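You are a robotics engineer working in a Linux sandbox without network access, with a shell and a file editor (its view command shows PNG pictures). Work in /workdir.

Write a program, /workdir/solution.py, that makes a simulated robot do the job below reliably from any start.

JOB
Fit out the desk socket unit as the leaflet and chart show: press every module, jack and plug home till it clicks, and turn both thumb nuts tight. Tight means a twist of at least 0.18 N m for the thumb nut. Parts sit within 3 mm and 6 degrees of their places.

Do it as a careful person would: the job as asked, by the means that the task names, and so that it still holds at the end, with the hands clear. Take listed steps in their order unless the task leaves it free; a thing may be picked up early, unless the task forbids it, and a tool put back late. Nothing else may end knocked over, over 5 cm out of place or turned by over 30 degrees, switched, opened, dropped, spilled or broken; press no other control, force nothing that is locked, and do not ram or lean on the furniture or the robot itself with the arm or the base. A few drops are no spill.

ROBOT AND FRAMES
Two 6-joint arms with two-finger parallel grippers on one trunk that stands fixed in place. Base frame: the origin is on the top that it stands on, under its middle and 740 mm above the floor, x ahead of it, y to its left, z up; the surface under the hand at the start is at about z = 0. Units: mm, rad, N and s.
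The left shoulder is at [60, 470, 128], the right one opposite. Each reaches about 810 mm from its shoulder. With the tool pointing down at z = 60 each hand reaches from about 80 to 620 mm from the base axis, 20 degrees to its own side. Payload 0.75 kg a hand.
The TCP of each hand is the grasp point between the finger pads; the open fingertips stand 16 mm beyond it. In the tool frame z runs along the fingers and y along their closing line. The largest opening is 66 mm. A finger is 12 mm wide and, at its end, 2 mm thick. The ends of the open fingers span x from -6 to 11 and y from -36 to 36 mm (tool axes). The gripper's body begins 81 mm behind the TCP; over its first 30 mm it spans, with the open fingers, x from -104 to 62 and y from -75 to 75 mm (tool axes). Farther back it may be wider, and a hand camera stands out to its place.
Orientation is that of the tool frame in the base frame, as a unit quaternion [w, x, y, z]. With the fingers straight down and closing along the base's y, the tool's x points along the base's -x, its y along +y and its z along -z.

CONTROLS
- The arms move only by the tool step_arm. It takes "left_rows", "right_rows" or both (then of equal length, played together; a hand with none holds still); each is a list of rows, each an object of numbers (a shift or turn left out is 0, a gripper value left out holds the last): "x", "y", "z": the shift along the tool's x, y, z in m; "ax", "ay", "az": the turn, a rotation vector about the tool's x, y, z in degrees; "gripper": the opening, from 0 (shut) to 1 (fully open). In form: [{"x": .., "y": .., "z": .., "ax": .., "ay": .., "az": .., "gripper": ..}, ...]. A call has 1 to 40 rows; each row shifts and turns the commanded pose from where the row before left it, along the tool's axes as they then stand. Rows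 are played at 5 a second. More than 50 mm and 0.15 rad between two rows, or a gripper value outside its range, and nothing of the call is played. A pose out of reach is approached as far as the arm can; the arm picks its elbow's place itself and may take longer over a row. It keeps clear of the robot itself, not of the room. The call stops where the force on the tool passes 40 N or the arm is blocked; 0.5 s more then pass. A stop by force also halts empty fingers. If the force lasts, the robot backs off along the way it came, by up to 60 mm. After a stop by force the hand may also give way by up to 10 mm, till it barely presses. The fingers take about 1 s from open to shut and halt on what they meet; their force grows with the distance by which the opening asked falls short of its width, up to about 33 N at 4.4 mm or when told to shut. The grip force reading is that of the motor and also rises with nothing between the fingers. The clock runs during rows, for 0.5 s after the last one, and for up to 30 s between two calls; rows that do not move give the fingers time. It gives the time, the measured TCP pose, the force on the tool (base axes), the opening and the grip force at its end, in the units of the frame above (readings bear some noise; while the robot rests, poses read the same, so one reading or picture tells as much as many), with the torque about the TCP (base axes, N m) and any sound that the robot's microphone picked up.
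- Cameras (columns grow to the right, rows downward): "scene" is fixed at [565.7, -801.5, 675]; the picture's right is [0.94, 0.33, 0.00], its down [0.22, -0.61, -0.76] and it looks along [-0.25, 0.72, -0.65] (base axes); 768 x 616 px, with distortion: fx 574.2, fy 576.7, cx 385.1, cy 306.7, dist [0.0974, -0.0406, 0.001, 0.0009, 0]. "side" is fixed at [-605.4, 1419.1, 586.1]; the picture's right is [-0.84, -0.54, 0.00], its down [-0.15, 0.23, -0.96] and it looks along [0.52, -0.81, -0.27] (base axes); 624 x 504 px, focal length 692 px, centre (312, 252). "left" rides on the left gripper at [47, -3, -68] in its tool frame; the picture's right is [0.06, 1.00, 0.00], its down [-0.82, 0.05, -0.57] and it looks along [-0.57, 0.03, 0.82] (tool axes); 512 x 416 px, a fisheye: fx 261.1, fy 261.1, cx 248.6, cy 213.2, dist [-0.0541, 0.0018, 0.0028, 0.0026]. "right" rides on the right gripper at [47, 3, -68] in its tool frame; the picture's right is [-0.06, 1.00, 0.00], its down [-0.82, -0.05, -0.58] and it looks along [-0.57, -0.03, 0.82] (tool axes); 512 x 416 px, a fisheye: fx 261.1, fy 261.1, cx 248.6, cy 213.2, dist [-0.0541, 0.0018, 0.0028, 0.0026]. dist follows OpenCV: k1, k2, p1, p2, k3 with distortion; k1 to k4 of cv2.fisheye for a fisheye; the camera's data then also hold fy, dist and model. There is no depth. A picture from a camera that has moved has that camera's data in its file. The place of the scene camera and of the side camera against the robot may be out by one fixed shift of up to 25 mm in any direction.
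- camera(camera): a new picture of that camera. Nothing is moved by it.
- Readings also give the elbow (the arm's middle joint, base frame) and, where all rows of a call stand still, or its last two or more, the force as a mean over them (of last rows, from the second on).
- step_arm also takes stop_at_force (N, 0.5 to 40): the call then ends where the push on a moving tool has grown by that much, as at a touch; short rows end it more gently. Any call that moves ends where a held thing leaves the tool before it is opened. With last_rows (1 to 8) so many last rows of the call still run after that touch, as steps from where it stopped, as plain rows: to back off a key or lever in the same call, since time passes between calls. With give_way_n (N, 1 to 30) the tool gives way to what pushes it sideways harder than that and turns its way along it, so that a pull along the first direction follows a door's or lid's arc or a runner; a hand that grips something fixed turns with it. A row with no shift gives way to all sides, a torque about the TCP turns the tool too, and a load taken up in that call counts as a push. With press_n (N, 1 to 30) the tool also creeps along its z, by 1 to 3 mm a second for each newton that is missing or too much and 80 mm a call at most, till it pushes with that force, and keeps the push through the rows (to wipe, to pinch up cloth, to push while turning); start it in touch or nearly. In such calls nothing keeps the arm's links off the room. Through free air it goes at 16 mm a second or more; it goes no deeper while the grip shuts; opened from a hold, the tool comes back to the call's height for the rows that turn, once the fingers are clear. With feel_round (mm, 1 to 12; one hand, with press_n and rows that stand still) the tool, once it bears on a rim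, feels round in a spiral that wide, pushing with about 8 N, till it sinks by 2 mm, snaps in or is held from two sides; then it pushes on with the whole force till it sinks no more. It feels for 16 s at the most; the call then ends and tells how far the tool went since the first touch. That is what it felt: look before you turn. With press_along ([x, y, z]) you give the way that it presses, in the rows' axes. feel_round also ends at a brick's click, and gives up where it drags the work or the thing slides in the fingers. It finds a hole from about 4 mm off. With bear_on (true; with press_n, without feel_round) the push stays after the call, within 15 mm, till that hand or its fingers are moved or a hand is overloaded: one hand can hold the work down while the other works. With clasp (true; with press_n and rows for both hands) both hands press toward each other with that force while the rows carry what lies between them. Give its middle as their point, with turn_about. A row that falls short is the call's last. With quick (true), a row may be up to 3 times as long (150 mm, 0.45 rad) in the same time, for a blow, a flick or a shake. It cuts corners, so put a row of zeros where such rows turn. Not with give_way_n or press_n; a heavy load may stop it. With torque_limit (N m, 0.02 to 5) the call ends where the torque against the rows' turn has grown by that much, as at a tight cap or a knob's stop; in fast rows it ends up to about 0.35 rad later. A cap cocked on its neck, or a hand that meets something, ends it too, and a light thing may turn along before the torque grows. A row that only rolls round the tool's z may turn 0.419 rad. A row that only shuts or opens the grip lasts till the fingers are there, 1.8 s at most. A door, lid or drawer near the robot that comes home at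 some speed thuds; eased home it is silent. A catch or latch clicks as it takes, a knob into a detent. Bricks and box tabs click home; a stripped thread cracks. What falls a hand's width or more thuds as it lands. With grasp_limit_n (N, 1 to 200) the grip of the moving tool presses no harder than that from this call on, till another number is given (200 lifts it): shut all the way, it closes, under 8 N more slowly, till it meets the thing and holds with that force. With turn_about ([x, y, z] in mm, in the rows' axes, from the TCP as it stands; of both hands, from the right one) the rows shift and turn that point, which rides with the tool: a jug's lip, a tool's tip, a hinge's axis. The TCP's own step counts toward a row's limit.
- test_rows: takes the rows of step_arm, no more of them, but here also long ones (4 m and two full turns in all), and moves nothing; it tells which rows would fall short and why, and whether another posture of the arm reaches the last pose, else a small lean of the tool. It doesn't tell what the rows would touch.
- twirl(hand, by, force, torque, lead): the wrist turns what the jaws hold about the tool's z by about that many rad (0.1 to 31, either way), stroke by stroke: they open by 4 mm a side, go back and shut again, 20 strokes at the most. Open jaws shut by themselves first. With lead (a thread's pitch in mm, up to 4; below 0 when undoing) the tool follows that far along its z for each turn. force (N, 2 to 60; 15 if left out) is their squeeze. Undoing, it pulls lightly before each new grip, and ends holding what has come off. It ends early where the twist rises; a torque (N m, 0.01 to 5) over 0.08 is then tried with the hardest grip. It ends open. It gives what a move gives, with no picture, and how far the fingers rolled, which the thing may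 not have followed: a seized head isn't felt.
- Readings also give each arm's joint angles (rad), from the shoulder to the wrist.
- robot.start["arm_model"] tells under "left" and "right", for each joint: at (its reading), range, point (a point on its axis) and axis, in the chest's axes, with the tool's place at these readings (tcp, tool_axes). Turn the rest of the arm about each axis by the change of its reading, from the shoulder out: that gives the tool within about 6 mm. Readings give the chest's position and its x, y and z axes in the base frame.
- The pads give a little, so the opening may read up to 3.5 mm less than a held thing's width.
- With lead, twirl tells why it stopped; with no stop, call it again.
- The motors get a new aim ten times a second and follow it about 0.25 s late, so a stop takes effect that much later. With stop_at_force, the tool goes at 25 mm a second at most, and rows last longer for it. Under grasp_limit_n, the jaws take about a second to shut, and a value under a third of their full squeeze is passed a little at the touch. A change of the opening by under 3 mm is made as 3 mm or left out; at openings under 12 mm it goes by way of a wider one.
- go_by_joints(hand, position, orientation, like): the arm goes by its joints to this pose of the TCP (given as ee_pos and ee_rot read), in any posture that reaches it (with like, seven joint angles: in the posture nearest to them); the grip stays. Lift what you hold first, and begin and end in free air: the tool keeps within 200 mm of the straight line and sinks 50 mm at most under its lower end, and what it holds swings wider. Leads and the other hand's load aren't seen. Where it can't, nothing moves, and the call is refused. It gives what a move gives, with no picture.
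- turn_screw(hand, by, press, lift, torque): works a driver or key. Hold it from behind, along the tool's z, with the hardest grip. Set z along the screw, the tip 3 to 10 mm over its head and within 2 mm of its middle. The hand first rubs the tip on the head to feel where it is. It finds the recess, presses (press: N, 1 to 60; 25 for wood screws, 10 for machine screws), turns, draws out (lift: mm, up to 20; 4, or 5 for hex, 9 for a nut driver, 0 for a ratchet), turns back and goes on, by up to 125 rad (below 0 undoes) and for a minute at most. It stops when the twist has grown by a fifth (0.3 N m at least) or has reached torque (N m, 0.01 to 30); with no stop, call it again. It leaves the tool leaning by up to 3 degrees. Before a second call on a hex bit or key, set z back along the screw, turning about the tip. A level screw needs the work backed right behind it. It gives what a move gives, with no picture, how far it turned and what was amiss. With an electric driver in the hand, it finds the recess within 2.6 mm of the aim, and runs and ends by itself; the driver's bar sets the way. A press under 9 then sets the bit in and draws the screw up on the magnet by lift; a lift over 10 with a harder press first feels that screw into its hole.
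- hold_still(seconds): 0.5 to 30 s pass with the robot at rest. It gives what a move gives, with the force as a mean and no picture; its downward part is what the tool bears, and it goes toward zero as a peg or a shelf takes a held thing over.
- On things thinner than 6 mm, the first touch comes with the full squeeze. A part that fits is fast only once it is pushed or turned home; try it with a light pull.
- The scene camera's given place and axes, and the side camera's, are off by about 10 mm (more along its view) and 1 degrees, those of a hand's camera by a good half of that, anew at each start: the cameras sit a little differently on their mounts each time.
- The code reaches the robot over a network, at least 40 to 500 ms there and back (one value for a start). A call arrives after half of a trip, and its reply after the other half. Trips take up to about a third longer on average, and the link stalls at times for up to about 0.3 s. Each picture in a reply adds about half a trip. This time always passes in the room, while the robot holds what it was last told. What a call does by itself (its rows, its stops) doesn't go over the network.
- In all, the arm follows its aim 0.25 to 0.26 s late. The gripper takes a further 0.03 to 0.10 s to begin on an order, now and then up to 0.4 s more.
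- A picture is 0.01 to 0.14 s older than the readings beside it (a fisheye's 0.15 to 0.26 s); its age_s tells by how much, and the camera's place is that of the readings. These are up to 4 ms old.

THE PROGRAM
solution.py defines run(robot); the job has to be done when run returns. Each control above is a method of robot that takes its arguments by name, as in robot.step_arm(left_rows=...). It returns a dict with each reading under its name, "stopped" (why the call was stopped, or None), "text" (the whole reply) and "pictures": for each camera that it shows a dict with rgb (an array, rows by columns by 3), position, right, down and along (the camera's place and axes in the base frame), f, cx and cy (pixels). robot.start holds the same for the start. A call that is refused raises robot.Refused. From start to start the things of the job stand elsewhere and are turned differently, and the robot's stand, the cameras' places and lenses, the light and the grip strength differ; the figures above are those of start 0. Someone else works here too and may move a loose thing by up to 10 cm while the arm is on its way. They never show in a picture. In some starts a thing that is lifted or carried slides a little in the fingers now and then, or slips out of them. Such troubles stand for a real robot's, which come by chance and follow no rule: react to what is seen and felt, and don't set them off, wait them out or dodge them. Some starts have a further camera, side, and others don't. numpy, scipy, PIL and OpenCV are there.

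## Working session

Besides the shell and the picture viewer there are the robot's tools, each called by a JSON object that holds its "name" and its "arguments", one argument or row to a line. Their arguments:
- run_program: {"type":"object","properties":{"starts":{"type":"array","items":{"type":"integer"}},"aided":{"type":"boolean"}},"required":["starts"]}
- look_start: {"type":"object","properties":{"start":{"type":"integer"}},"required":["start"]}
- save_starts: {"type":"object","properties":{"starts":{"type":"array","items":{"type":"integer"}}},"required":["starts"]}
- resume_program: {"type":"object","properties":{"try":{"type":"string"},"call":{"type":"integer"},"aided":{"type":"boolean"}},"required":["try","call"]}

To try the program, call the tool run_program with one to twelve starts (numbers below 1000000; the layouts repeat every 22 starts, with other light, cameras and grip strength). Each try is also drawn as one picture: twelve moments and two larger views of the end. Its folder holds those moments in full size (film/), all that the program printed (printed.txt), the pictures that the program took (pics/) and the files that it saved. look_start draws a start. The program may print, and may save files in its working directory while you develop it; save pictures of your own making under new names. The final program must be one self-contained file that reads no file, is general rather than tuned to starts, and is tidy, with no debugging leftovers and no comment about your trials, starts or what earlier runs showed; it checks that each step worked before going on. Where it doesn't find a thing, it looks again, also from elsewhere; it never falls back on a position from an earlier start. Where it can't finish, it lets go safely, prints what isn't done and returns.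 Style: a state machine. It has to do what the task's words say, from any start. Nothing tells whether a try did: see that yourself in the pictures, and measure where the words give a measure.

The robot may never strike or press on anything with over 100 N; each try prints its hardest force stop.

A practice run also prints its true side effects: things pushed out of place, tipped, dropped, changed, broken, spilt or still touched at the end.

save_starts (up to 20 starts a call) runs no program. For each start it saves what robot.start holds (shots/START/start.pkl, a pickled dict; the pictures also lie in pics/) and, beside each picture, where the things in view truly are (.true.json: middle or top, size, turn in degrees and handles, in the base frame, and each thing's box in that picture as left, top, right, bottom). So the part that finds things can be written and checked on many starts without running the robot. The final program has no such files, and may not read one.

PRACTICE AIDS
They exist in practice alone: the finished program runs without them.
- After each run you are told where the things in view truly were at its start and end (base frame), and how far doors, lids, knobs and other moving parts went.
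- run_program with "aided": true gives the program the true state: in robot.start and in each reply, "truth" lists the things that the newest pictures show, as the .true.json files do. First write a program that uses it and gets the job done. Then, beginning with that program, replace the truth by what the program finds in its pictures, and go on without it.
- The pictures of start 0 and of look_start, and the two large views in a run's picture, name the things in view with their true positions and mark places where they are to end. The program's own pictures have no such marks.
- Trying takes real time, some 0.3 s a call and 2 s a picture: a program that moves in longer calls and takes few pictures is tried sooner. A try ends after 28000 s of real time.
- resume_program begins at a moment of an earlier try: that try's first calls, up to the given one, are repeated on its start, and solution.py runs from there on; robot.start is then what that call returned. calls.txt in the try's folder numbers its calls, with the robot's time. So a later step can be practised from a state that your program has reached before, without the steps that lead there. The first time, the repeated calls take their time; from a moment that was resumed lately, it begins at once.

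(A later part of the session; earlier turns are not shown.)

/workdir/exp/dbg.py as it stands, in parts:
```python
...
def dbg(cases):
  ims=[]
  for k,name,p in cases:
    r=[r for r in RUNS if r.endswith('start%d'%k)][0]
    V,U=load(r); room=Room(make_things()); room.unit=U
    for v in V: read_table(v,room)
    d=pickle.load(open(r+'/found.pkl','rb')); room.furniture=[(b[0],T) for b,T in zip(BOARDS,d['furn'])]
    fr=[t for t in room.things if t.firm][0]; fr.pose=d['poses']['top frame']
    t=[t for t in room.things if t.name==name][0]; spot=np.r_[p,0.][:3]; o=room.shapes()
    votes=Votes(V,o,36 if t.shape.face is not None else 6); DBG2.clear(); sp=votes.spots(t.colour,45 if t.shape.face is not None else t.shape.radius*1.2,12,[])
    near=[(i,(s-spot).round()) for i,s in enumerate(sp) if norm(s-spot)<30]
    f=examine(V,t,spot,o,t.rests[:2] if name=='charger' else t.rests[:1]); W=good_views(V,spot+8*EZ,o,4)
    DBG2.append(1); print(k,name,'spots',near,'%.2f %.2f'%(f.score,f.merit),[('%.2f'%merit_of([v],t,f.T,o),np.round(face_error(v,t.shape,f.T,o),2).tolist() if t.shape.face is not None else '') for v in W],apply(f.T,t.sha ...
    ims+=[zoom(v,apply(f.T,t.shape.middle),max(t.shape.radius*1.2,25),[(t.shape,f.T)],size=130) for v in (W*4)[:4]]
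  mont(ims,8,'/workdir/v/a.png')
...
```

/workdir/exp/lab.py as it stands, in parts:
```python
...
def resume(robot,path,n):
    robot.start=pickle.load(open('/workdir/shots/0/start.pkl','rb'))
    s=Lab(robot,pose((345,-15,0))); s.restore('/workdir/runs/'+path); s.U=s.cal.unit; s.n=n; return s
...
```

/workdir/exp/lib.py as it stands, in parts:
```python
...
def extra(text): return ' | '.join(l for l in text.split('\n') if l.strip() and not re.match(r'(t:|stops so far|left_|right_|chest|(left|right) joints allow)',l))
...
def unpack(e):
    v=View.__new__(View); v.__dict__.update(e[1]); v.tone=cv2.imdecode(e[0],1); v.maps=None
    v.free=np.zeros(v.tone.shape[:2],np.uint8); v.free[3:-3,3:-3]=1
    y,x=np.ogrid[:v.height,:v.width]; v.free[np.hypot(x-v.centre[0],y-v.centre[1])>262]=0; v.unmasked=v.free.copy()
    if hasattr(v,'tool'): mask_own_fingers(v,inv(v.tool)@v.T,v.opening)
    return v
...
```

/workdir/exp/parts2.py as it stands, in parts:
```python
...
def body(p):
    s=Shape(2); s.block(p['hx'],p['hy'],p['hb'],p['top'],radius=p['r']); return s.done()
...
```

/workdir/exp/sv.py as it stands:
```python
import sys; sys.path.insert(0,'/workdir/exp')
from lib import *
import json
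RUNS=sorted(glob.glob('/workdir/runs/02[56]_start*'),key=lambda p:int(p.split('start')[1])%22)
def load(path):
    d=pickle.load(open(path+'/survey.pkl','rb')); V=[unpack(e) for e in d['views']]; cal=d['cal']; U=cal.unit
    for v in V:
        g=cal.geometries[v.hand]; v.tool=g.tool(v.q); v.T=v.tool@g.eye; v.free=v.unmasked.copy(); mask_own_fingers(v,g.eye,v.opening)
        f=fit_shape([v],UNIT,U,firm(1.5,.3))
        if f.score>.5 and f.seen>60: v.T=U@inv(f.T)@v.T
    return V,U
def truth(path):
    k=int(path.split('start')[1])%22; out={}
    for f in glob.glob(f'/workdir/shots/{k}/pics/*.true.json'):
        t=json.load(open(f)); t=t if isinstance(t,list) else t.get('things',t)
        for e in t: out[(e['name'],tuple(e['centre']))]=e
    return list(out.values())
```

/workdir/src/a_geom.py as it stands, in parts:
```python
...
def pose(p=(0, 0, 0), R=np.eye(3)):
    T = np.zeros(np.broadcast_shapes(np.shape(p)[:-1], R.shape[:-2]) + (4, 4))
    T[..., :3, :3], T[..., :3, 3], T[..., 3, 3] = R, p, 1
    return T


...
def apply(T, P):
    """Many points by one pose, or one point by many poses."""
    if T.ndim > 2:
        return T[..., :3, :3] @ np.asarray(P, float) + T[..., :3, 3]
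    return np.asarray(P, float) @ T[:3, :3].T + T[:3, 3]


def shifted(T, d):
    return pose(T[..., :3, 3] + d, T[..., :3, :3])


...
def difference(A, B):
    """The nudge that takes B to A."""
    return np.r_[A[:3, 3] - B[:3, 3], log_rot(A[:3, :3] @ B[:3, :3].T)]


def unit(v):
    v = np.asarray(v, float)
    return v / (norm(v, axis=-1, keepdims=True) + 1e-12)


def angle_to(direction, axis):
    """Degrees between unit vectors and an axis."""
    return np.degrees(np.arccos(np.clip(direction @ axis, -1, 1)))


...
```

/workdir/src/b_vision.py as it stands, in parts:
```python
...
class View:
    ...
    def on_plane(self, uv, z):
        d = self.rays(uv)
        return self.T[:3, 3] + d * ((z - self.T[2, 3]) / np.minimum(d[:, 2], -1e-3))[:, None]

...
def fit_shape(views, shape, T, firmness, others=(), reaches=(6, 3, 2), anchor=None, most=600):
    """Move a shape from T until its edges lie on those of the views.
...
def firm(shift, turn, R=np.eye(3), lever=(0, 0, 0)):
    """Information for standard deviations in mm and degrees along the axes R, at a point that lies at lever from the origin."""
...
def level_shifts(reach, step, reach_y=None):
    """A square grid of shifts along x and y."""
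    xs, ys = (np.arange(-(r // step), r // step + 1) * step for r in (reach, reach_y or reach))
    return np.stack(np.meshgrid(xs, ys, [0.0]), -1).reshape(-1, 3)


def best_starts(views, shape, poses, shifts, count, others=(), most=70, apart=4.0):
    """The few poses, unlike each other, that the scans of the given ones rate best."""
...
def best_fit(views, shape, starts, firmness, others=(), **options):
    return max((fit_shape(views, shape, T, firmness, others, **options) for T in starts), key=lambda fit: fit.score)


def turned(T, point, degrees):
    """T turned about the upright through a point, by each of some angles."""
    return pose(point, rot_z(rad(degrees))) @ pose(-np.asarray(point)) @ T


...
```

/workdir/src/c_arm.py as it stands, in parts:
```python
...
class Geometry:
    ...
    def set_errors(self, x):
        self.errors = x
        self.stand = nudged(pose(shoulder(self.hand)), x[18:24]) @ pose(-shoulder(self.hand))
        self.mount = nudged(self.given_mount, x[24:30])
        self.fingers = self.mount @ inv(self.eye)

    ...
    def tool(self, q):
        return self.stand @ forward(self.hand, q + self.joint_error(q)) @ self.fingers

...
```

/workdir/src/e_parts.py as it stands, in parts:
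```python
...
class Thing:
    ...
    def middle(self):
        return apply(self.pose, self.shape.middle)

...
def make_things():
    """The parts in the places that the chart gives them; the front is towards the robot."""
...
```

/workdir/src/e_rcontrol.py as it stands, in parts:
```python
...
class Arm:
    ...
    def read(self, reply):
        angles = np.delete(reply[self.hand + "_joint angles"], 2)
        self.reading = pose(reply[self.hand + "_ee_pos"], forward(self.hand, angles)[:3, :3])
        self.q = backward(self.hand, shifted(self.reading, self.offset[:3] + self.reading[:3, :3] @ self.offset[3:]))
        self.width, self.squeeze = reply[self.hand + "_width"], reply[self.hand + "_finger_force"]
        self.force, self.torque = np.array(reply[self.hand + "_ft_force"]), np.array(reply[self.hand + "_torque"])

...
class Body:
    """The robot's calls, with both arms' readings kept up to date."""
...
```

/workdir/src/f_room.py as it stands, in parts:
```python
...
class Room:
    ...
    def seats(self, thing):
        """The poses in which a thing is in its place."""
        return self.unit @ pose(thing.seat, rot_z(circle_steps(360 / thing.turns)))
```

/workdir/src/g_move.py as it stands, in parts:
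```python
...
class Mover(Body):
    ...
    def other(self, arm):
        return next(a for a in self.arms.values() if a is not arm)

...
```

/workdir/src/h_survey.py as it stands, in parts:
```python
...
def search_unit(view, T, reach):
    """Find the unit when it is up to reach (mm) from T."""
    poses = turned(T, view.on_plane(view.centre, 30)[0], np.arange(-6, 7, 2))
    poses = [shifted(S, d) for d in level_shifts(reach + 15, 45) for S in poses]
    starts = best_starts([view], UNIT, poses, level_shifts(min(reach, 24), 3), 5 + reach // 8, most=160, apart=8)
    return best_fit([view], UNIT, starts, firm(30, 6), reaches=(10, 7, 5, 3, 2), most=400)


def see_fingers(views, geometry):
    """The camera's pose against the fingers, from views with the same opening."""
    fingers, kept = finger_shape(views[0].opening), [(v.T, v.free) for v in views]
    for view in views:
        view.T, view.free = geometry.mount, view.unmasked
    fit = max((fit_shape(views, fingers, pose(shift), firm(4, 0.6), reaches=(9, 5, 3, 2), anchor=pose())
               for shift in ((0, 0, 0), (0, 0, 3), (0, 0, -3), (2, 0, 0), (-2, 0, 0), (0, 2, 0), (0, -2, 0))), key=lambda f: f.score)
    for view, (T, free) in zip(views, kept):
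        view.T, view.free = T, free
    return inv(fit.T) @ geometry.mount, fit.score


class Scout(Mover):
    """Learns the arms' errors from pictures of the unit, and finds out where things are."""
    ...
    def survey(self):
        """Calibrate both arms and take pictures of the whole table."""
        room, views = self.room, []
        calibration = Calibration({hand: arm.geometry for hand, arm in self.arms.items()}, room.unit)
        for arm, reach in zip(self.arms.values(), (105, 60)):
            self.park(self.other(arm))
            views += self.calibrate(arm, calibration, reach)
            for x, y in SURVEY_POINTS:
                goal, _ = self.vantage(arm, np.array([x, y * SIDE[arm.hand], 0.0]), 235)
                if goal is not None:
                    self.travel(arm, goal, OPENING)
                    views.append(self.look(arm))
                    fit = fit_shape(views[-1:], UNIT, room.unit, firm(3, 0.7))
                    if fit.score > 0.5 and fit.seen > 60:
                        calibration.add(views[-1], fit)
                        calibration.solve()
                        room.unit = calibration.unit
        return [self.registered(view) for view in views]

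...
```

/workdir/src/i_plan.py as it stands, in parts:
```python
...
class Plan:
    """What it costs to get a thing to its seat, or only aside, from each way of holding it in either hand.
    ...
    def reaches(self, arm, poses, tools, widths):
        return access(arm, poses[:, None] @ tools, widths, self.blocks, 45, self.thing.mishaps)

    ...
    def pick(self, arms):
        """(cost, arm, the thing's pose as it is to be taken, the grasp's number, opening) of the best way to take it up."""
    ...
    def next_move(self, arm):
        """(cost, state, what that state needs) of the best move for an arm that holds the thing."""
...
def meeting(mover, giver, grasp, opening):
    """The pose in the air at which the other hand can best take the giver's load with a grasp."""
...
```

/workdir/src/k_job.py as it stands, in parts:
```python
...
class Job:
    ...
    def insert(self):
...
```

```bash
        body, frame, seat, goals, sighted = self.body, self.thing, self.room.seats(self.thing)[0], {}, {}
        frame.pose = max(frame.pose @ pose(R=rot_z(circle_steps(180))), key=lambda T: T[1, 1])
        for arm in self.arms:
            side, ends = SIDE[arm.hand], np.array([165, 175, 155, 185, 145, 135, 125])
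            tools = np.array([tool_at(np.array([0, side * y, 3.0]), side * EX, -EZ) for y in ends])
            costs = access(arm, np.array([frame.pose, seat])[:, None] @ tools, 58.2, self.room.blocks([frame]), 45, frame.mishaps)[0]
            grasp = tools[np.argmin(np.minimum(costs, 50).sum(0) + np.abs(ends - 165) / 40)]
            self.attempt = arm.hand, frame.pose @ grasp
            body.travel(arm, lifted(frame.pose @ grasp, 42), OPENING)
            view, others = body.look(arm), self.room.shapes([frame])
            starts = [frame.pose] + best_starts([view], frame.shape, [frame.pose], level_shifts(7, 1), 1, others, 150)
            fit = best_fit([view], frame.shape, starts, firm((2, 2, 0.6), 0.4, lever=(frame.pose @ grasp - frame.pose)[:3, 3]), others)
            log("  frame %.2f" % fit.score, grasp[1, 3], difference(fit.T, frame.pose) * (1, 1, 1, 57, 57, 57))
            show(view, "frame", frame, fit.T, grasp[:3, 3])
            if fit.score < 0.4:
                frame.lose(frame.middle)
                return State.CHOOSE
            goals[arm], sighted[arm] = fit.T @ grasp, fit.T
        body.follow({arm: arm.line(arm.tool, goal, 6) for arm, goal in goals.items()})
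        grasps = {arm: inv(arm.tool) @ sighted[arm] for arm in self.arms}
        body.grip({arm: 0 for arm in self.arms})
        if any(abs(arm.width - 57.7) > 2.5 for arm in self.arms):
            body.grip({arm: OPENING for arm in self.arms})
            raise Trouble("the fingers did not shut on the frame")
        for arm in self.arms:
            arm.load, arm.grasp = frame, grasps[arm]
        self.detail = frame.pose
        frame.lose(frame.middle)
        return State.SET_FRAME

    def set_frame(self):
        """Carry the frame over the studs, and feel each end onto its own."""
        body, frame, start, seat = self.body, self.thing, self.detail, self.room.seats(self.thing)[0]
        holes, studs = {arm: EY * STUD_Y * SIDE[arm.hand] for arm in self.arms}, {}
        held, over = {arm: inv(start) @ arm.tool for arm in self.arms}, lifted(seat, FRAME.depth + 14)

        def carry(A, B, count):
            body.follow({arm: [arm.joints(nudged(A, difference(B, A) * k / count) @ held[arm]) for k in range(1, count + 1)] for arm in self.arms})

        def gap(arm):
            return apply(arm.tool @ arm.grasp, holes[arm]) - studs[arm]

        raised = lifted(start, (over - start)[2, 3])
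        carry(start, raised, 8)
        carry(raised, over, 10)
        for _ in range(3):
            for arm in self.arms:
                view = body.look(arm)
                T = view.tool @ arm.grasp
                fit = fit_shape([view], frame.shape, T, firm(1.3, 1.0, lever=T[:3, :3] @ holes[arm]), self.room.shapes())
                arm.grasp = inv(view.tool) @ fit.T
                studs[arm] = apply(body.sight_place(view, holes[arm] + EZ * 50, [(frame.shape, fit.T)]) @ seat, holes[arm])
                log("  frame %.2f" % fit.score, gap(arm))
            body.follow({arm: [arm.joints(shifted(arm.tool, (EZ * (FRAME.depth + 2) - gap(arm)) * k / 4)) for k in range(1, 5)] for arm in self.arms})
            for arm in self.arms * 3:
                if gap(arm)[2] > 1.0:
                    self.feel(arm, 8)
                    log("  felt", *[gap(a) for a in self.arms])
            if max(gap(arm)[2] for arm in self.arms) < 8:
                break
            body.follow({arm: [arm.joints(lifted(arm.tool, (FRAME.depth + 12 - gap(arm)[2]) * k / 8)) for k in range(1, 9)] for arm in self.arms})
        else:
            carry(over, raised, 10)
            carry(raised, start, 10)
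            frame.pose = start
            self.let_go({arm: OPENING for arm in self.arms})
            return State.CHOOSE
        body.play({arm: [arm.command] * 10 for arm in self.arms}, press_n=10)
        log("  pressed", *[gap(a) for a in self.arms])
        frame.pose, heights = seat, []
        self.let_go({arm: OPENING for arm in self.arms}, 35, 0)
        for arm in self.arms:
            view = body.look(arm)
            body.sight_place(view, holes[arm] + EZ * 50, [])
            fit = best_fit([view], frame.shape, lifted(seat, np.array([[0], [3], [7]])), firm((0.5, 0.5, 2), 0.7, lever=holes[arm]), self.room.shapes([frame]))
            heights.append((apply(fit.T, holes[arm]) - apply(seat, holes[arm]))[2] if fit.score > 0.35 else np.inf)
            show(view, "seated", frame, fit.T, holes[arm])
            body.withdraw(arm, 25, EZ)
        log("  frame heights", heights)
        frame.home = max(heights) < 2.5
        return State.CHOOSE

    def recover(self):
        """Back off, and see what the hands still hold."""
        body = self.body
        body.call("hold_still", seconds=1.0)
        if self.thing and self.attempt:
            self.thing.mishaps.append(self.attempt)
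        dropped = [arm for arm in self.arms if arm.load and arm.width < EMPTY]
        for arm in dropped:
            arm.load.lose(apply(arm.tool, TIP))
            arm.load = None
        holders = [arm for arm in self.arms if arm.load]
        if holders and holders[0].load.kind is FRAME:
            self.put_off(holders)
            holders = []
        elif len(holders) > 1:
            self.let_go({body.other(self.arm): body.other(self.arm).width + 2 * PASS_SLACK}, 0, 0)
            holders = [self.arm]
        for arm in self.arms:
            if arm not in holders and (arm.tool[2, 3] < 120 or norm((arm.tool - body.other(arm).tool)[:3, 3]) < 80):
                body.withdraw(arm, 55)
        if not holders:
            return State.SURVEY if self.room.unexplored else State.CHOOSE
        self.arm = holders[0]
        if self.listen() and self.thing.kind is not NUT:
            self.thing.pose = min(self.room.seats(self.thing), key=lambda S: norm(S - self.arm.tool @ self.arm.grasp))
            self.thing.entered = True
            self.let_go({self.arm: self.arm.width + 9}, 30, 0)
            return State.INSPECT
        if self.arm.tool[2, 3] < 140:
            body.withdraw(self.arm, 35, EZ)
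        body.sight_load(self.arm, body.look(self.arm))
        return State.DECIDE

    def finish(self):
        holders = [arm for arm in self.arms if arm.load]
        if holders:
            self.put_off(holders)
        for arm in self.arms:
            self.body.park(arm)
        return State.END


def run(robot):
    Job(robot).run()
EOF
cat > exp/t_search.py <<'EOF'
import sys; sys.path.insert(0,'/workdir/exp')
from sv import *
for r in RUNS[int(sys.argv[1])::2]:
    d=pickle.load(open(r+'/survey.pkl','rb')); cal=d['cal']; out=[]
    for h,reach,U in (('left',105,pose((320,0,0))),('right',60,cal.unit)):
        v=unpack([e for e in d['views'] if e[1]['hand']==h][0]); g=cal.geometries[h]; true=v.T@inv(g.tool(v.q)@g.eye)@cal.unit
        t=time.process_time(); f=search_unit(v,U,reach); p=v.on_plane(v.centre,30)[0]
        out.append('%.2f err %.1f %.1fs'%(f.score,norm(apply(f.T@inv(true),p)-p),time.process_time()-t))
    print(r[-8:],out,flush=True)
EOF
export OMP_NUM_THREADS=1; python exp/t_search.py 0 & python exp/t_search.py 1; wait
```

```text
6_start2 ['0.70 err 0.3 0.9s', '0.67 err 0.6 0.6s']
5_start1 ['0.69 err 0.7 1.1s', '0.74 err 0.4 0.5s']
6_start4 ['0.63 err 0.8 1.2s', '0.70 err 0.8 0.4s']
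_start25 ['0.75 err 0.4 1.1s', '0.64 err 0.3 0.6s']
_start28 ['0.78 err 0.5 0.8s', '0.76 err 0.6 0.4s']
5_start5 ['0.73 err 0.8 1.2s', '0.64 err 47.9 0.5s']
_start30 ['0.67 err 0.7 0.8s', '0.68 err 0.3 0.4s']
_start35 ['0.72 err 1.3 0.9s', '0.78 err 0.8 0.4s']
6_start7 ['0.72 err 0.4 1.1s', '0.67 err 0.7 0.5s']
_start10 ['0.73 err 0.5 0.9s', '0.69 err 0.9 0.4s']
```

```bash
cd /workdir; cat > exp/t_search.py <<'EOF'
import sys; sys.path.insert(0,'/workdir/exp')
from sv import *
for r in RUNS[int(sys.argv[1])::2]:
    d=pickle.load(open(r+'/survey.pkl','rb')); cal=d['cal']; out=[]
    for h,reach,U in (('left',105,pose((320,0,0))),('right',60,cal.unit)):
        v=unpack([e for e in d['views'] if e[1]['hand']==h][0]); g=cal.geometries[h]; true=v.T@inv(g.tool(v.q)@g.eye)@cal.unit
        t=time.process_time(); f=search_unit(v,U,reach); p=v.on_plane(v.centre,30)[0]
        sc=[fit_shape([v],UNIT,true@pose((0,k*49,0)),firm(30,6),reaches=(10,7,5,3,2),most=400).score for k in (0,-1,1)]
        out.append('%.2f err %.1f %.1fs true %.2f %.2f %.2f off %s %s'%(f.score,norm(apply(f.T@inv(true),p)-p),time.process_time()-t,*sc,(apply(true@inv(cal.unit),p)-p).round(),np.degrees(difference(true,cal.unit)[3:]).round()))
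    print(r[-8:],out,flush=True)
EOF
export OMP_NUM_THREADS=1; python exp/t_search.py 0 & python exp/t_search.py 1; wait
```

```text
5_start1 ['0.69 err 0.7 0.8s true 0.69 0.53 0.50 off [ 4. -1. -2.] [ 1. -1.  1.]', '0.74 err 0.4 0.4s true 0.74 0.61 0.61 off [ 9. -4. -8.] [-2.  0.  3.]']
6_start2 ['0.70 err 0.3 0.8s true 0.70 0.57 0.57 off [18. 13. -2.] [ 2. -2.  3.]', '0.67 err 0.6 0.4s true 0.67 0.58 0.56 off [ 3.  1. -0.] [-1. -1. -1.]']
_start25 ['0.75 err 0.4 0.8s true 0.75 0.60 0.60 off [-3. -4. -6.] [ 0.  2. -3.]', '0.64 err 0.3 0.4s true 0.64 0.53 0.53 off [ -2. -21.  -4.] [-4. -0.  3.]']
6_start4 ['0.63 err 0.8 1.0s true 0.63 0.52 0.50 off [ 9. -1. 18.] [ 2. -3. -3.]', '0.70 err 0.8 0.4s true 0.69 0.60 0.62 off [8. 5. 2.] [ 1. -1.  1.]']
5_start5 ['0.73 err 0.8 0.8s true 0.72 0.55 0.58 off [-12.   8. -12.] [0. 4. 0.]', '0.64 err 47.9 0.4s true 0.74 0.59 0.65 off [-21. -17.   5.] [-1.  2. -1.]']
_start28 ['0.78 err 0.5 0.8s true 0.78 0.63 0.63 off [ -3. -15. -14.] [-1.  3. -3.]', '0.76 err 0.6 0.4s true 0.76 0.64 0.61 off [  8. -11.   2.] [-2. -1. -0.]']
6_start7 ['0.72 err 0.4 0.8s true 0.72 0.59 0.60 off [10. -4. -6.] [ 0. -1.  2.]', '0.67 err 0.7 0.4s true 0.66 0.57 0.56 off [-11.  17. -14.] [1. 4. 5.]']
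_start30 ['0.67 err 0.7 0.8s true 0.67 0.53 0.51 off [ 2. -2. -8.] [-2. -0.  4.]', '0.68 err 0.3 0.4s true 0.67 0.55 0.55 off [ 6. -4.  1.] [-1.  0.  1.]']
_start10 ['0.73 err 0.5 0.8s true 0.73 0.63 0.57 off [ 4. -9.  5.] [-0. -2. -2.]', '0.69 err 0.9 0.4s true 0.69 0.58 0.62 off [ -3. -14.   0.] [-1.  1. -2.]']
_start35 ['0.72 err 1.3 0.8s true 0.72 0.58 0.59 off [  3. -16. -10.] [-1. -0. -3.]', '0.78 err 0.8 0.4s true 0.78 0.64 0.62 off [12.  4. -4.] [-0. -1.  1.]']
```

```bash
cd /workdir; python - <<'EOF'
def sub(path, old, new, count=1):
    s=open(path).read(); assert old in s, (path, old); open(path,'w').write(s.replace(old,new,count))
sub('src/h_survey.py','''    """Find the unit when it is up to reach (mm) from T."""
    poses = turned(T, view.on_plane(view.centre, 30)[0], np.arange(-6, 7, 2))
    poses = [shifted(S, d) for d in level_shifts(reach + 15, 45) for S in poses]
    starts = best_starts([view], UNIT, poses, level_shifts(min(reach, 24), 3), 5 + reach // 8, most=160, apart=8)
    return best_fit([view], UNIT, starts, firm(30, 6), reaches=(10, 7, 5, 3, 2), most=400)
''','''    """Find the unit when it is up to reach (mm) from T. Its bays look alike, so a far search also tries one bay further."""
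    def best(starts):
        return best_fit([view], UNIT, starts, firm(30, 6), reaches=(10, 7, 5, 3, 2), most=400)

    poses = turned(T, view.on_plane(view.centre, 30)[0], np.arange(-6, 7, 2))
    poses = [shifted(S, d + EZ * z) for d in level_shifts(reach + 15, 45) for z in ((-11, 0, 11) if reach > 20 else (0,)) for S in poses]
    fit = best(best_starts([view], UNIT, poses, level_shifts(min(reach, 24), 3), 5 + reach // 6, most=160, apart=8))
    return best([fit.T @ pose(EY * PITCH * k) for k in range(-2, 3)]) if reach > 30 else fit
''')
sub('src/h_survey.py','(105, 60)','(105, 45)')
EOF
cat > exp/dev.py <<'EOF'
"""dev wrapper: logs, state pickles, resume"""
import sys; sys.path.insert(0,'/workdir/exp')
import lib
from lib import *
import traceback, copy, json
class Proxy:
    def __init__(s,robot,n=0): s.r=robot; s.n=n; s.t=robot.start['t']; s.start=robot.start; s.Refused=robot.Refused; s.picn={}
    def __getattr__(s,name):
        f=getattr(s.r,name)
        def g(**k):
            s.n+=1; r=f(**k); s.t=r.get('t',s.t) or s.t
            if name!='camera':
                e=extra(r['text']).replace('; the commanded pose is now the measured one','')
                if e: lib.log('    TEXT',e[:300])
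            return r
        return g
def fmt(a):
    if isinstance(a,np.ndarray): return '['+' '.join('%.1f'%x for x in a.ravel())+']'
    if isinstance(a,float): return '%.1f'%a
    if isinstance(a,(list,tuple)): return '('+', '.join(x if isinstance(x,str) else '%.2f'%x if isinstance(x,float) else fmt(x) for x in a)+')'
    return str(a)
def run(robot,resume=None,patch=None,stop=None):
    out=open('log.txt','w'); shows=open('shows.pkl','wb'); os.makedirs('st',exist_ok=True)
    P=Proxy(robot,int(resume.split('/')[-1].split('.')[0]) if resume else 0)
    def log(*a,level=0,job=None,state=None):
        print('%d %.0f %.0f'%(P.n,P.t,time.process_time()),*map(fmt,a),file=out,flush=True)
        if job is not None and state.name in('CHOOSE','DECIDE','RECOVER'):
            r,job.body.robot=job.body.robot,None
            try: pickle.dump((job,state.name,{k:getattr(lib,k).grasps for k in KINDS}),open('st/%d.pkl'%P.n,'wb'))
            finally: job.body.robot=r
        if job is not None and stop and stop(job,state): raise KeyboardInterrupt
    def show(view,tag,thing,T,at=None):
        pickle.dump(dict(n=view.call,tag=tag,name=thing.name,T=T,at=at,view={k:x for k,x in view.__dict__.items() if k not in('tone','free','unmasked','maps')}),shows); shows.flush()
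    lib.log,lib.show=log,show
    look0=lib.Body.look
    def look(s,arm):
        v=look0(s,arm); v.call=P.n; return v
    lib.Body.look=look
    seek0=lib.Scout.seek
    def seek(s,things,around,views=()):
        if views: pickle.dump(dict(views=[({k:x for k,x in v.__dict__.items() if k not in('tone','free','unmasked','maps')}) for v in views],unit=s.room.unit),open('wide.pkl','wb'))
        return seek0(s,things,around,views)
    lib.Scout.seek=seek
    try:
        if resume:
            job,state=load_job('/workdir/runs/'+resume); job.body.robot=P
            if patch: patch(job)
            job.run(State[state])
        else: Job(P).run()
    except KeyboardInterrupt: print('stopped by dev')
    except Exception: log(traceback.format_exc()); print(traceback.format_exc()[-600:])
    log('END')
EOF
cat >> exp/lib.py <<'EOF'
KINDS='MODULE JACK FRAME NUT PLUG CHARGER STICK RECEIVER DONGLE'.split()
def load_job(path):
    job,state,_=pickle.load(open(path,'rb')); fresh={t.name:t for t in make_things()}
    for t in job.room.things:
        f=fresh[t.name]
        if job.plan and job.plan.thing is t: f.kind.grasps=t.kind.grasps
        t.kind,t.shape,t.seat=f.kind,f.shape,f.seat
        for k,x in f.__dict__.items(): t.__dict__.setdefault(k,x)
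    return job,state
def pic_view(run,attrs,n=None):
    n=attrs['call'] if n is None else n; f=glob.glob('%s/pics/%03d_%s.png'%(run,n+1,attrs['hand']))
    tone=cv2.GaussianBlur(np.log1p(cv2.imread(f[0])[:,:,::-1].astype(np.float32)/24),(0,0),0.6)
    v=unpack((cv2.imencode('.png',np.round(tone*TONES).astype(np.uint8))[1],{k:x for k,x in attrs.items() if k!='tool'})); v.tool=attrs['tool']; return v
def read_shows(run):
    out=[]; f=open(run+'/shows.pkl','rb')
    while True:
        try: out.append(pickle.load(f))
        except EOFError: return out
EOF
cat > exp/t_plan.py <<'EOF'
import sys; sys.path.insert(0,'/workdir/exp')
from sv import *
class R: 
    start=pickle.load(open('/workdir/shots/0/start.pkl','rb'))
for r in RUNS[int(sys.argv[1])::int(sys.argv[2])]:
    d=pickle.load(open(r+'/found.pkl','rb')); job=Job(R); room=job.room; room.unit=d['U']; room.unexplored=[]; room.furniture=[(b[0],T) for b,T in zip(BOARDS,d['furn'])]
    for t in room.things: t.pose=d['poses'][t.name.replace('thumb ','')]
    for a in job.arms: a.geometry.set_errors(a.geometry.errors*0)
    out=[]; t0=time.process_time()
    for t in room.things:
        if t.pose is not None and t.kind is not FRAME:
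            s=''; 
            for it in range(5):
                p=Plan(job.body,t); c,arm,P,k,o=p.pick(job.arms)
                if not np.isfinite(c): s+='INF'; break
                s+='%s%.0f/%.0f'%(arm.hand[0].upper(),angle_to((P@p.grasps.tools[k])[:3,2],-EZ),o-p.grasps.widths[k])+('(%.1f)'%c if it==0 else '')
                t.pose=None
                while True:
                    arm.load=t; arm.grasp=inv(p.grasps.tools[k]); arm.held_width=p.grasps.widths[k]; c,st,det=p.next_move(arm)
                    if st is State.HAND_OVER and np.isfinite(c):
                        g=p.grasps.tools[det]; s+='>h%.0f,%.0f,V%.0f'%(p.grasps.points[k][2],p.grasps.points[det][2],angle_to(g[:3,2],p.grasps.tools[k][:3,2]))
                        try: meeting(job.body,arm,g,30)
                        except Trouble: s+='NOMEET'
                        arm.load=None; arm=job.body.other(arm); k=det; continue
                    break
                arm.load=None
                if st is State.INSERT: s+='>i%.0f'%angle_to(p.grasps.tools[k][:3,2],-EZ); break
                t.pose=det[0]; s+='>d(%d,%d,%s)'%(*t.middle[:2],'U' if t.pose[2,2]>.9 else 'L')
            if not re.match(r'[LR](0|15)/(16|19)\([01]\.\d\)>i(0|15)$',s): out.append(t.name[:8]+' '+s)
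        t.pose=room.seats(t)[0]; t.home=True
    print(r[-8:],'%.0fs'%(time.process_time()-t0),'; '.join(out),flush=True)
EOF
export OMP_NUM_THREADS=1; python exp/t_plan.py 0 10 & python exp/t_plan.py 4 10; wait
```

```text
5_start1 13s switch INF; white ca L30/16(2.5)>i30; blank mo L14/16(4.4)>d(180,10,U)R15/16>i15; purple j L6/9(6.7)>h6,24,V105>i15; green ja L6/16(4.4)>h6,24,V90>i0; yellow j L6/16(11.9)>d(170,50,L)L6/16>h6,24,V90>i0; orange j L21/16(7.5)>d(170,50,L)L6/16>h6,24,V90>i0; left thu R30/16(7.7)>d(130,-30,U)L30/16>i30; right th R2/16(0.1)>i0; safety p INF; charger R15/16(3.4)>h29,51,V105>i0; receiver INF
5_start5 16s switch R19/16(3.8)>h38,38,V105>i0; white so L45/16(10.1)>d(120,100,U)L30/16>i30; black ca L34/16(4.3)>h38,38,V120>i0; blank mo L14/16(1.6)>i15; purple j INF; green ja INF; yellow j L6/16(7.6)>d(240,50,L)L6/16>h6,24,V90>i0; orange j INF; left thu R0/16(3.4)>d(240,0,U)L0/16>i0; right th R3/16(0.1)>i0; charger R5/16(3.5)>h29,51,V90>i0; receiver INF
```

```bash
cd /workdir; cat > exp/t_plan2.py <<'EOF'
import sys; sys.path.insert(0,'/workdir/exp')
from sv import *
class R: 
    start=pickle.load(open('/workdir/shots/0/start.pkl','rb'))
for r in (RUNS[0],RUNS[4]):
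    d=pickle.load(open(r+'/found.pkl','rb')); job=Job(R); room=job.room; room.unit=d['U']; room.unexplored=[]; room.furniture=[(b[0],T) for b,T in zip(BOARDS,d['furn'])]
    for t in room.things: t.pose=d['poses'][t.name.replace('thumb ','')]
    print(room.unit[:3,3])
    for t in room.things:
        if t.pose is not None and t.kind is not FRAME:
            p=Plan(job.body,t); c,arm,P,k,o=p.pick(job.arms)
            if not np.isfinite(c):
                print(t.name,t.middle,t.pose[2,:3],'low %.1f'%apply(t.pose,t.shape.corners)[:,2].min(),[(a.hand,np.isfinite(p.reaches(a,t.pose[None],p.grasps.tools,p.grasps.widths)[0]).sum(),np.isfinite(p.values[a]).sum()) for a in job.arms],len(p.places))
        t.pose=room.seats(t)[0]; t.home=True
for k in KINDS:
    g=globals()[k].grasps
    if g: print(k,len(g.tools),len(g.takers),np.isfinite(g.passes).sum())
EOF
python exp/t_plan2.py
```

```text
[346.9  -13.64   0.  ]
switch [-32.89 417.2   22.19] [ 0.99 -0.04  0.1 ] low -2.3 [('left', np.int64(0), np.int64(148)), ('right', np.int64(0), np.int64(144))] 240
safety plug [ 356.77 -237.1    14.31] [-0.74  0.2   0.65] low 0.2 [('left', np.int64(0), np.int64(116)), ('right', np.int64(2), np.int64(116))] 48
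receiver [350.45 -99.47   7.9 ] [-1.  0.  0.] low 3.9 [('left', np.int64(0), np.int64(112)), ('right', np.int64(0), np.int64(114))] 96
[301.37  36.16   0.  ]
purple jack [58.29 68.35  8.6 ] [-0.99 -0.    0.1 ] low 0.1 [('left', np.int64(0), np.int64(146)), ('right', np.int64(0), np.int64(146))] 288
green jack [292.61  78.95  12.65] [-0.99  0.01  0.1 ] low 4.1 [('left', np.int64(0), np.int64(146)), ('right', np.int64(0), np.int64(146))] 288
orange jack [126.74 168.88   8.42] [-0.99  0.    0.1 ] low -0.1 [('left', np.int64(0), np.int64(146)), ('right', np.int64(0), np.int64(146))] 288
receiver [165.45 338.75   3.92] [-1.  0.  0.] low -0.1 [('left', np.int64(0), np.int64(112)), ('right', np.int64(0), np.int64(106))] 96
MODULE 148 20 1372
JACK 148 20 1138
NUT 48 10 0
PLUG 138 40 1196
CHARGER 192 40 1828
STICK 192 40 1088
RECEIVER 192 40 912
DONGLE 192 40 1462
```

```bash
cd /workdir; python - <<'EOF'
import pickle,numpy as np
for k in (0,5):
  s=pickle.load(open(f'shots/{k}/start.pkl','rb'))
  for h in ('left','right'):
    m=s['arm_model'][h]
    J=m['joints'] if isinstance(m,dict) and 'joints' in m else m
    print(k,h,[np.round(j['range'],2).tolist() for j in J])
print([l for l in s['text'].split('\n') if 'allow' in l or 'joint' in l])
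EOF
grep -h "joint . at its end\|robot's body" runs/0*/log.txt runs/0*/printed.txt | cut -c1-260 | head; cat exp/reach.py | head -30
```

```text
254 715   TEXT right hand out of reach, approached as far as the arm can: row 1 (row 1: joint 6 at its end (1 is at the shoulder); short by 11.0 mm and 0.017 rad) STOP None
89 242   TEXT right hand out of reach, approached as far as the arm can: row 1 (row 1: the arm would meet the robot's body; short by 11.0 mm and 0.0 rad) STOP None
TEXT ['left hand out of reach, approached as far as the arm can: row 18 (row 18: joint 6 at its end (1 is at the shoulder); short by 3.0 mm and 0.052 rad)']
TEXT ['left hand out of reach, approached as far as the arm can: row 24 (row 24: joint 6 at its end (1 is at the shoulder); short by 3.0 mm and 0.07 rad)']
TEXT ['left hand out of reach, approached as far as the arm can: row 1 (row 1: joint 6 at its end (1 is at the shoulder); short by 11.0 mm and 0.122 rad)']
TEXT ['left hand out of reach, approached as far as the arm can: row 1 (row 1: joint 6 at its end (1 is at the shoulder); short by 13.0 mm and 0.122 rad)']
TEXT ['left hand out of reach, approached as far as the arm can: row 17 (row 17: joint 6 at its end (1 is at the shoulder); short by 6.0 mm and 0.122 rad)']
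TEXT ['left hand out of reach, approached as far as the arm can: row 8 (row 8: joint 6 at its end (1 is at the shoulder); short by 12.0 mm and 0.122 rad)']
TEXT ['right hand out of reach, approached as far as the arm can: row 4 (row 4: joint 6 at its end (1 is at the shoulder); short by 6.0 mm and 0.14 rad)']
TEXT ['right hand out of reach, approached as far as the arm can: row 1 (row 1: joint 6 at its end (1 is at the shoulder); short by 12.0 mm and 0.122 rad)']
from vz import *
def load():
    B=[];OK=[]
    for r in ('007_start0','007_start1'):
        for P,t in pickle.load(open(f'runs/{r}/reach.pkl','rb')):
            m=re.search(r'fall short: row (\d+)',t)
            if m and 'body' in t:
                k=int(m.group(1))-1
                if k>=5: B.append(P[k])
            elif 'every' in t: OK.append(P[-1])
    return B,OK
if __name__=='__main__':
    B,OK=load(); print(len(B),len(OK))
    im=np.full((760,1500,3),255,np.uint8)
    for S,c in ((B,(0,0,255)),(OK,(0,160,0))):
      for T in S:
        w=apply(T,[0,0,-200]); tl=math.degrees(math.asin(-T[0,2]))
        cc=c if abs(tl)>1 or c[1] else (255,0,0)
        cv2.circle(im,(int(700-w[1]),int(380-w[0]*1.5)),2,cc,-1)
        if 130<w[1]<280:
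            cv2.circle(im,(int(1000+tl*6),int(380-w[0]*1.5)),2,cc,-1)
            cv2.circle(im,(int(700+w[2]*1.5),int(750-w[0]*1.5)),2,cc,-1)
    for x in (50,100,150,200): cv2.line(im,(0,int(380-x*1.5)),(1500,int(380-x*1.5)),(200,200,200)); cv2.line(im,(700,int(750-x*1.5)),(1500,int(750-x*1.5)),(200,200,200))
    for y in (0,235,470): cv2.line(im,(700-y,0),(700-y,380),(200,200,200))
    cv2.imwrite('v/a.png',im)Traceback (most recent call last):
  File "<stdin>", line 7, in <module>
TypeError: string indices must be integers, not 'str'
```

```bash
cd /workdir; python - <<'EOF'
import pickle,numpy as np
for k in (0,5):
  s=pickle.load(open(f'shots/{k}/start.pkl','rb'))
  for h in ('left','right'):
    print(k,h,[ (key, [np.round(j['range'],2).tolist() for j in v] if isinstance(v,list) and isinstance(v[0],dict) else np.round(v,2).tolist() if key=='range' else '') for key,v in s['arm_model'][h].items()])
print([l for l in s['text'].split('\n') if 'allow' in l])
EOF
python exp/reach.py; head -c 1500 runs/007_start0/solution.py; python - <<'EOF'
import pickle,re,collections
c=collections.Counter()
for r in ('007_start0','007_start1'):
    for P,t in pickle.load(open(f'/workdir/runs/{r}/reach.pkl','rb')): c[re.sub(r'[\d.]+','N',t)[:330]]+=1
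for k,n in c.most_common(8): print(n,k)
EOF
```

```text
0 left [('at', ''), ('range', [[-3.05, 3.05], [-1.82, 1.22], [0.0, 0.0], [0.03, 3.11], [-3.05, 3.05], [-1.83, 2.2], [-3.05, 3.05]]), ('point', ''), ('axis', ''), ('slides', ''), ('tcp', ''), ('tool_axes', '')]
0 right [('at', ''), ('range', [[-3.05, 3.05], [-1.82, 1.22], [0.0, 0.0], [0.03, 3.11], [-3.05, 3.05], [-1.83, 2.2], [-3.05, 3.05]]), ('point', ''), ('axis', ''), ('slides', ''), ('tcp', ''), ('tool_axes', '')]
5 left [('at', ''), ('range', [[-3.05, 3.05], [-1.82, 1.22], [0.0, 0.0], [0.03, 3.11], [-3.05, 3.05], [-1.83, 2.2], [-3.05, 3.05]]), ('point', ''), ('axis', ''), ('slides', ''), ('tcp', ''), ('tool_axes', '')]
5 right [('at', ''), ('range', [[-3.05, 3.05], [-1.82, 1.22], [0.0, 0.0], [0.03, 3.11], [-3.05, 3.05], [-1.83, 2.2], [-3.05, 3.05]]), ('point', ''), ('axis', ''), ('slides', ''), ('tcp', ''), ('tool_axes', '')]
[]
421 19
import sys; sys.path.insert(0,'/workdir/exp')
from base import *
def run(robot):
    R=Rob(robot); t0=time.time()
    R.hop('right',tool([300,-400,250]))
    R.hop('left',tool([330,250,150],-40))
    rng=np.random.default_rng(robot.start['left_ee_pos'][0].__int__()); D=[]
    h='left'
    def probe(T0,d,n=36):
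        q=ik(h,R.cmd[h]); q1=ik(h,T0)
        if not okq(q1) or q1[4]<.3: return
        P=[fk(h,q+(q1-q)*i/4) for i in range(1,5)]
        for i in range(1,n+1):
            T=shifted(T0,d*i); qq=ik(h,T)
            if not okq(qq,0.06) or qq[4]<.2 or np.abs(qq-q1).max()>.3: break
            q1=qq; P.append(T)
        if len(P)<20: return
        rows,C=R.rows(h,P,1000,10)
        try: t=robot.test_rows(left_rows=rows)['text']
        except robot.Refused as e: t='REFUSED'+str(e)
        D.append((P,t))
    while len(D)<260:
        tilt=rng.choice([0,rng.uniform(0,50),rng.uniform(0,50),rng.uniform(-30,0)]); az=rng.uniform(-50,50)
        Rm=rot_z(rad(az))@rot_y(rad(tilt))@rot_z(rng.uniform(-np.pi,np.pi))@DOWN
        w=np.array([rng.uniform(215,220),rng.uniform(-60,620),0]); p=w+Rm[:,2]*200; p[2]=rng.choice([10,30,60,120,200])
        probe(pose(p,Rm),-EX*4)
    pickle.dump(D,open('reach.pkl','wb'))
    print('real',time.time()-t0)
41 left hand would fall short: row N, N, N, N, N, N, N, N, N, N, N, N, N, N, N, N, N, N, N, N, N, N, N, N, N, N, N, N, N, N, N, N, N, N, N, N, N (row N: the arm would meet the robot's body; short by N mm and N rad; no clear posture reaches the last pose from here)
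19 every row is in reach
15 left hand would fall short: row N, N, N, N, N, N, N, N, N, N, N, N, N, N, N, N, N, N, N, N, N, N, N, N, N, N (row N: the arm would meet the robot's body; short by N mm and N rad; no clear posture reaches the last pose from here)
14 left hand would fall short: row N, N, N, N, N, N, N, N, N, N, N, N, N, N, N, N, N, N, N, N, N, N, N, N, N, N, N (row N: the arm would meet the robot's body; short by N mm and N rad; no clear posture reaches the last pose from here)
13 left hand would fall short: row N, N, N, N, N, N, N, N, N, N, N, N, N, N, N, N, N, N, N, N, N, N, N, N, N (row N: the arm would meet the robot's body; short by N mm and N rad; no clear posture reaches the last pose from here)
12 left hand would fall short: row N, N, N, N, N, N, N, N, N, N, N (row N: the arm would meet the robot's body; short by N mm and N rad; no clear posture reaches the last pose from here; it does with the tool turned by [-N, N, N] rad about the base axes)
12 left hand would fall short: row N, N, N, N, N, N, N, N, N (row N: the arm would meet the robot's body; short by N mm and N rad; no clear posture reaches the last pose from here; it does with the tool turned by [-N, N, N] rad about the base axes)
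12 left hand would fall short: row N, N, N, N, N, N, N, N, N, N, N, N, N, N, N, N, N, N, N, N (row N: the arm would meet the robot's body; short by N mm and N rad; no clear posture reaches the last pose from here)
```

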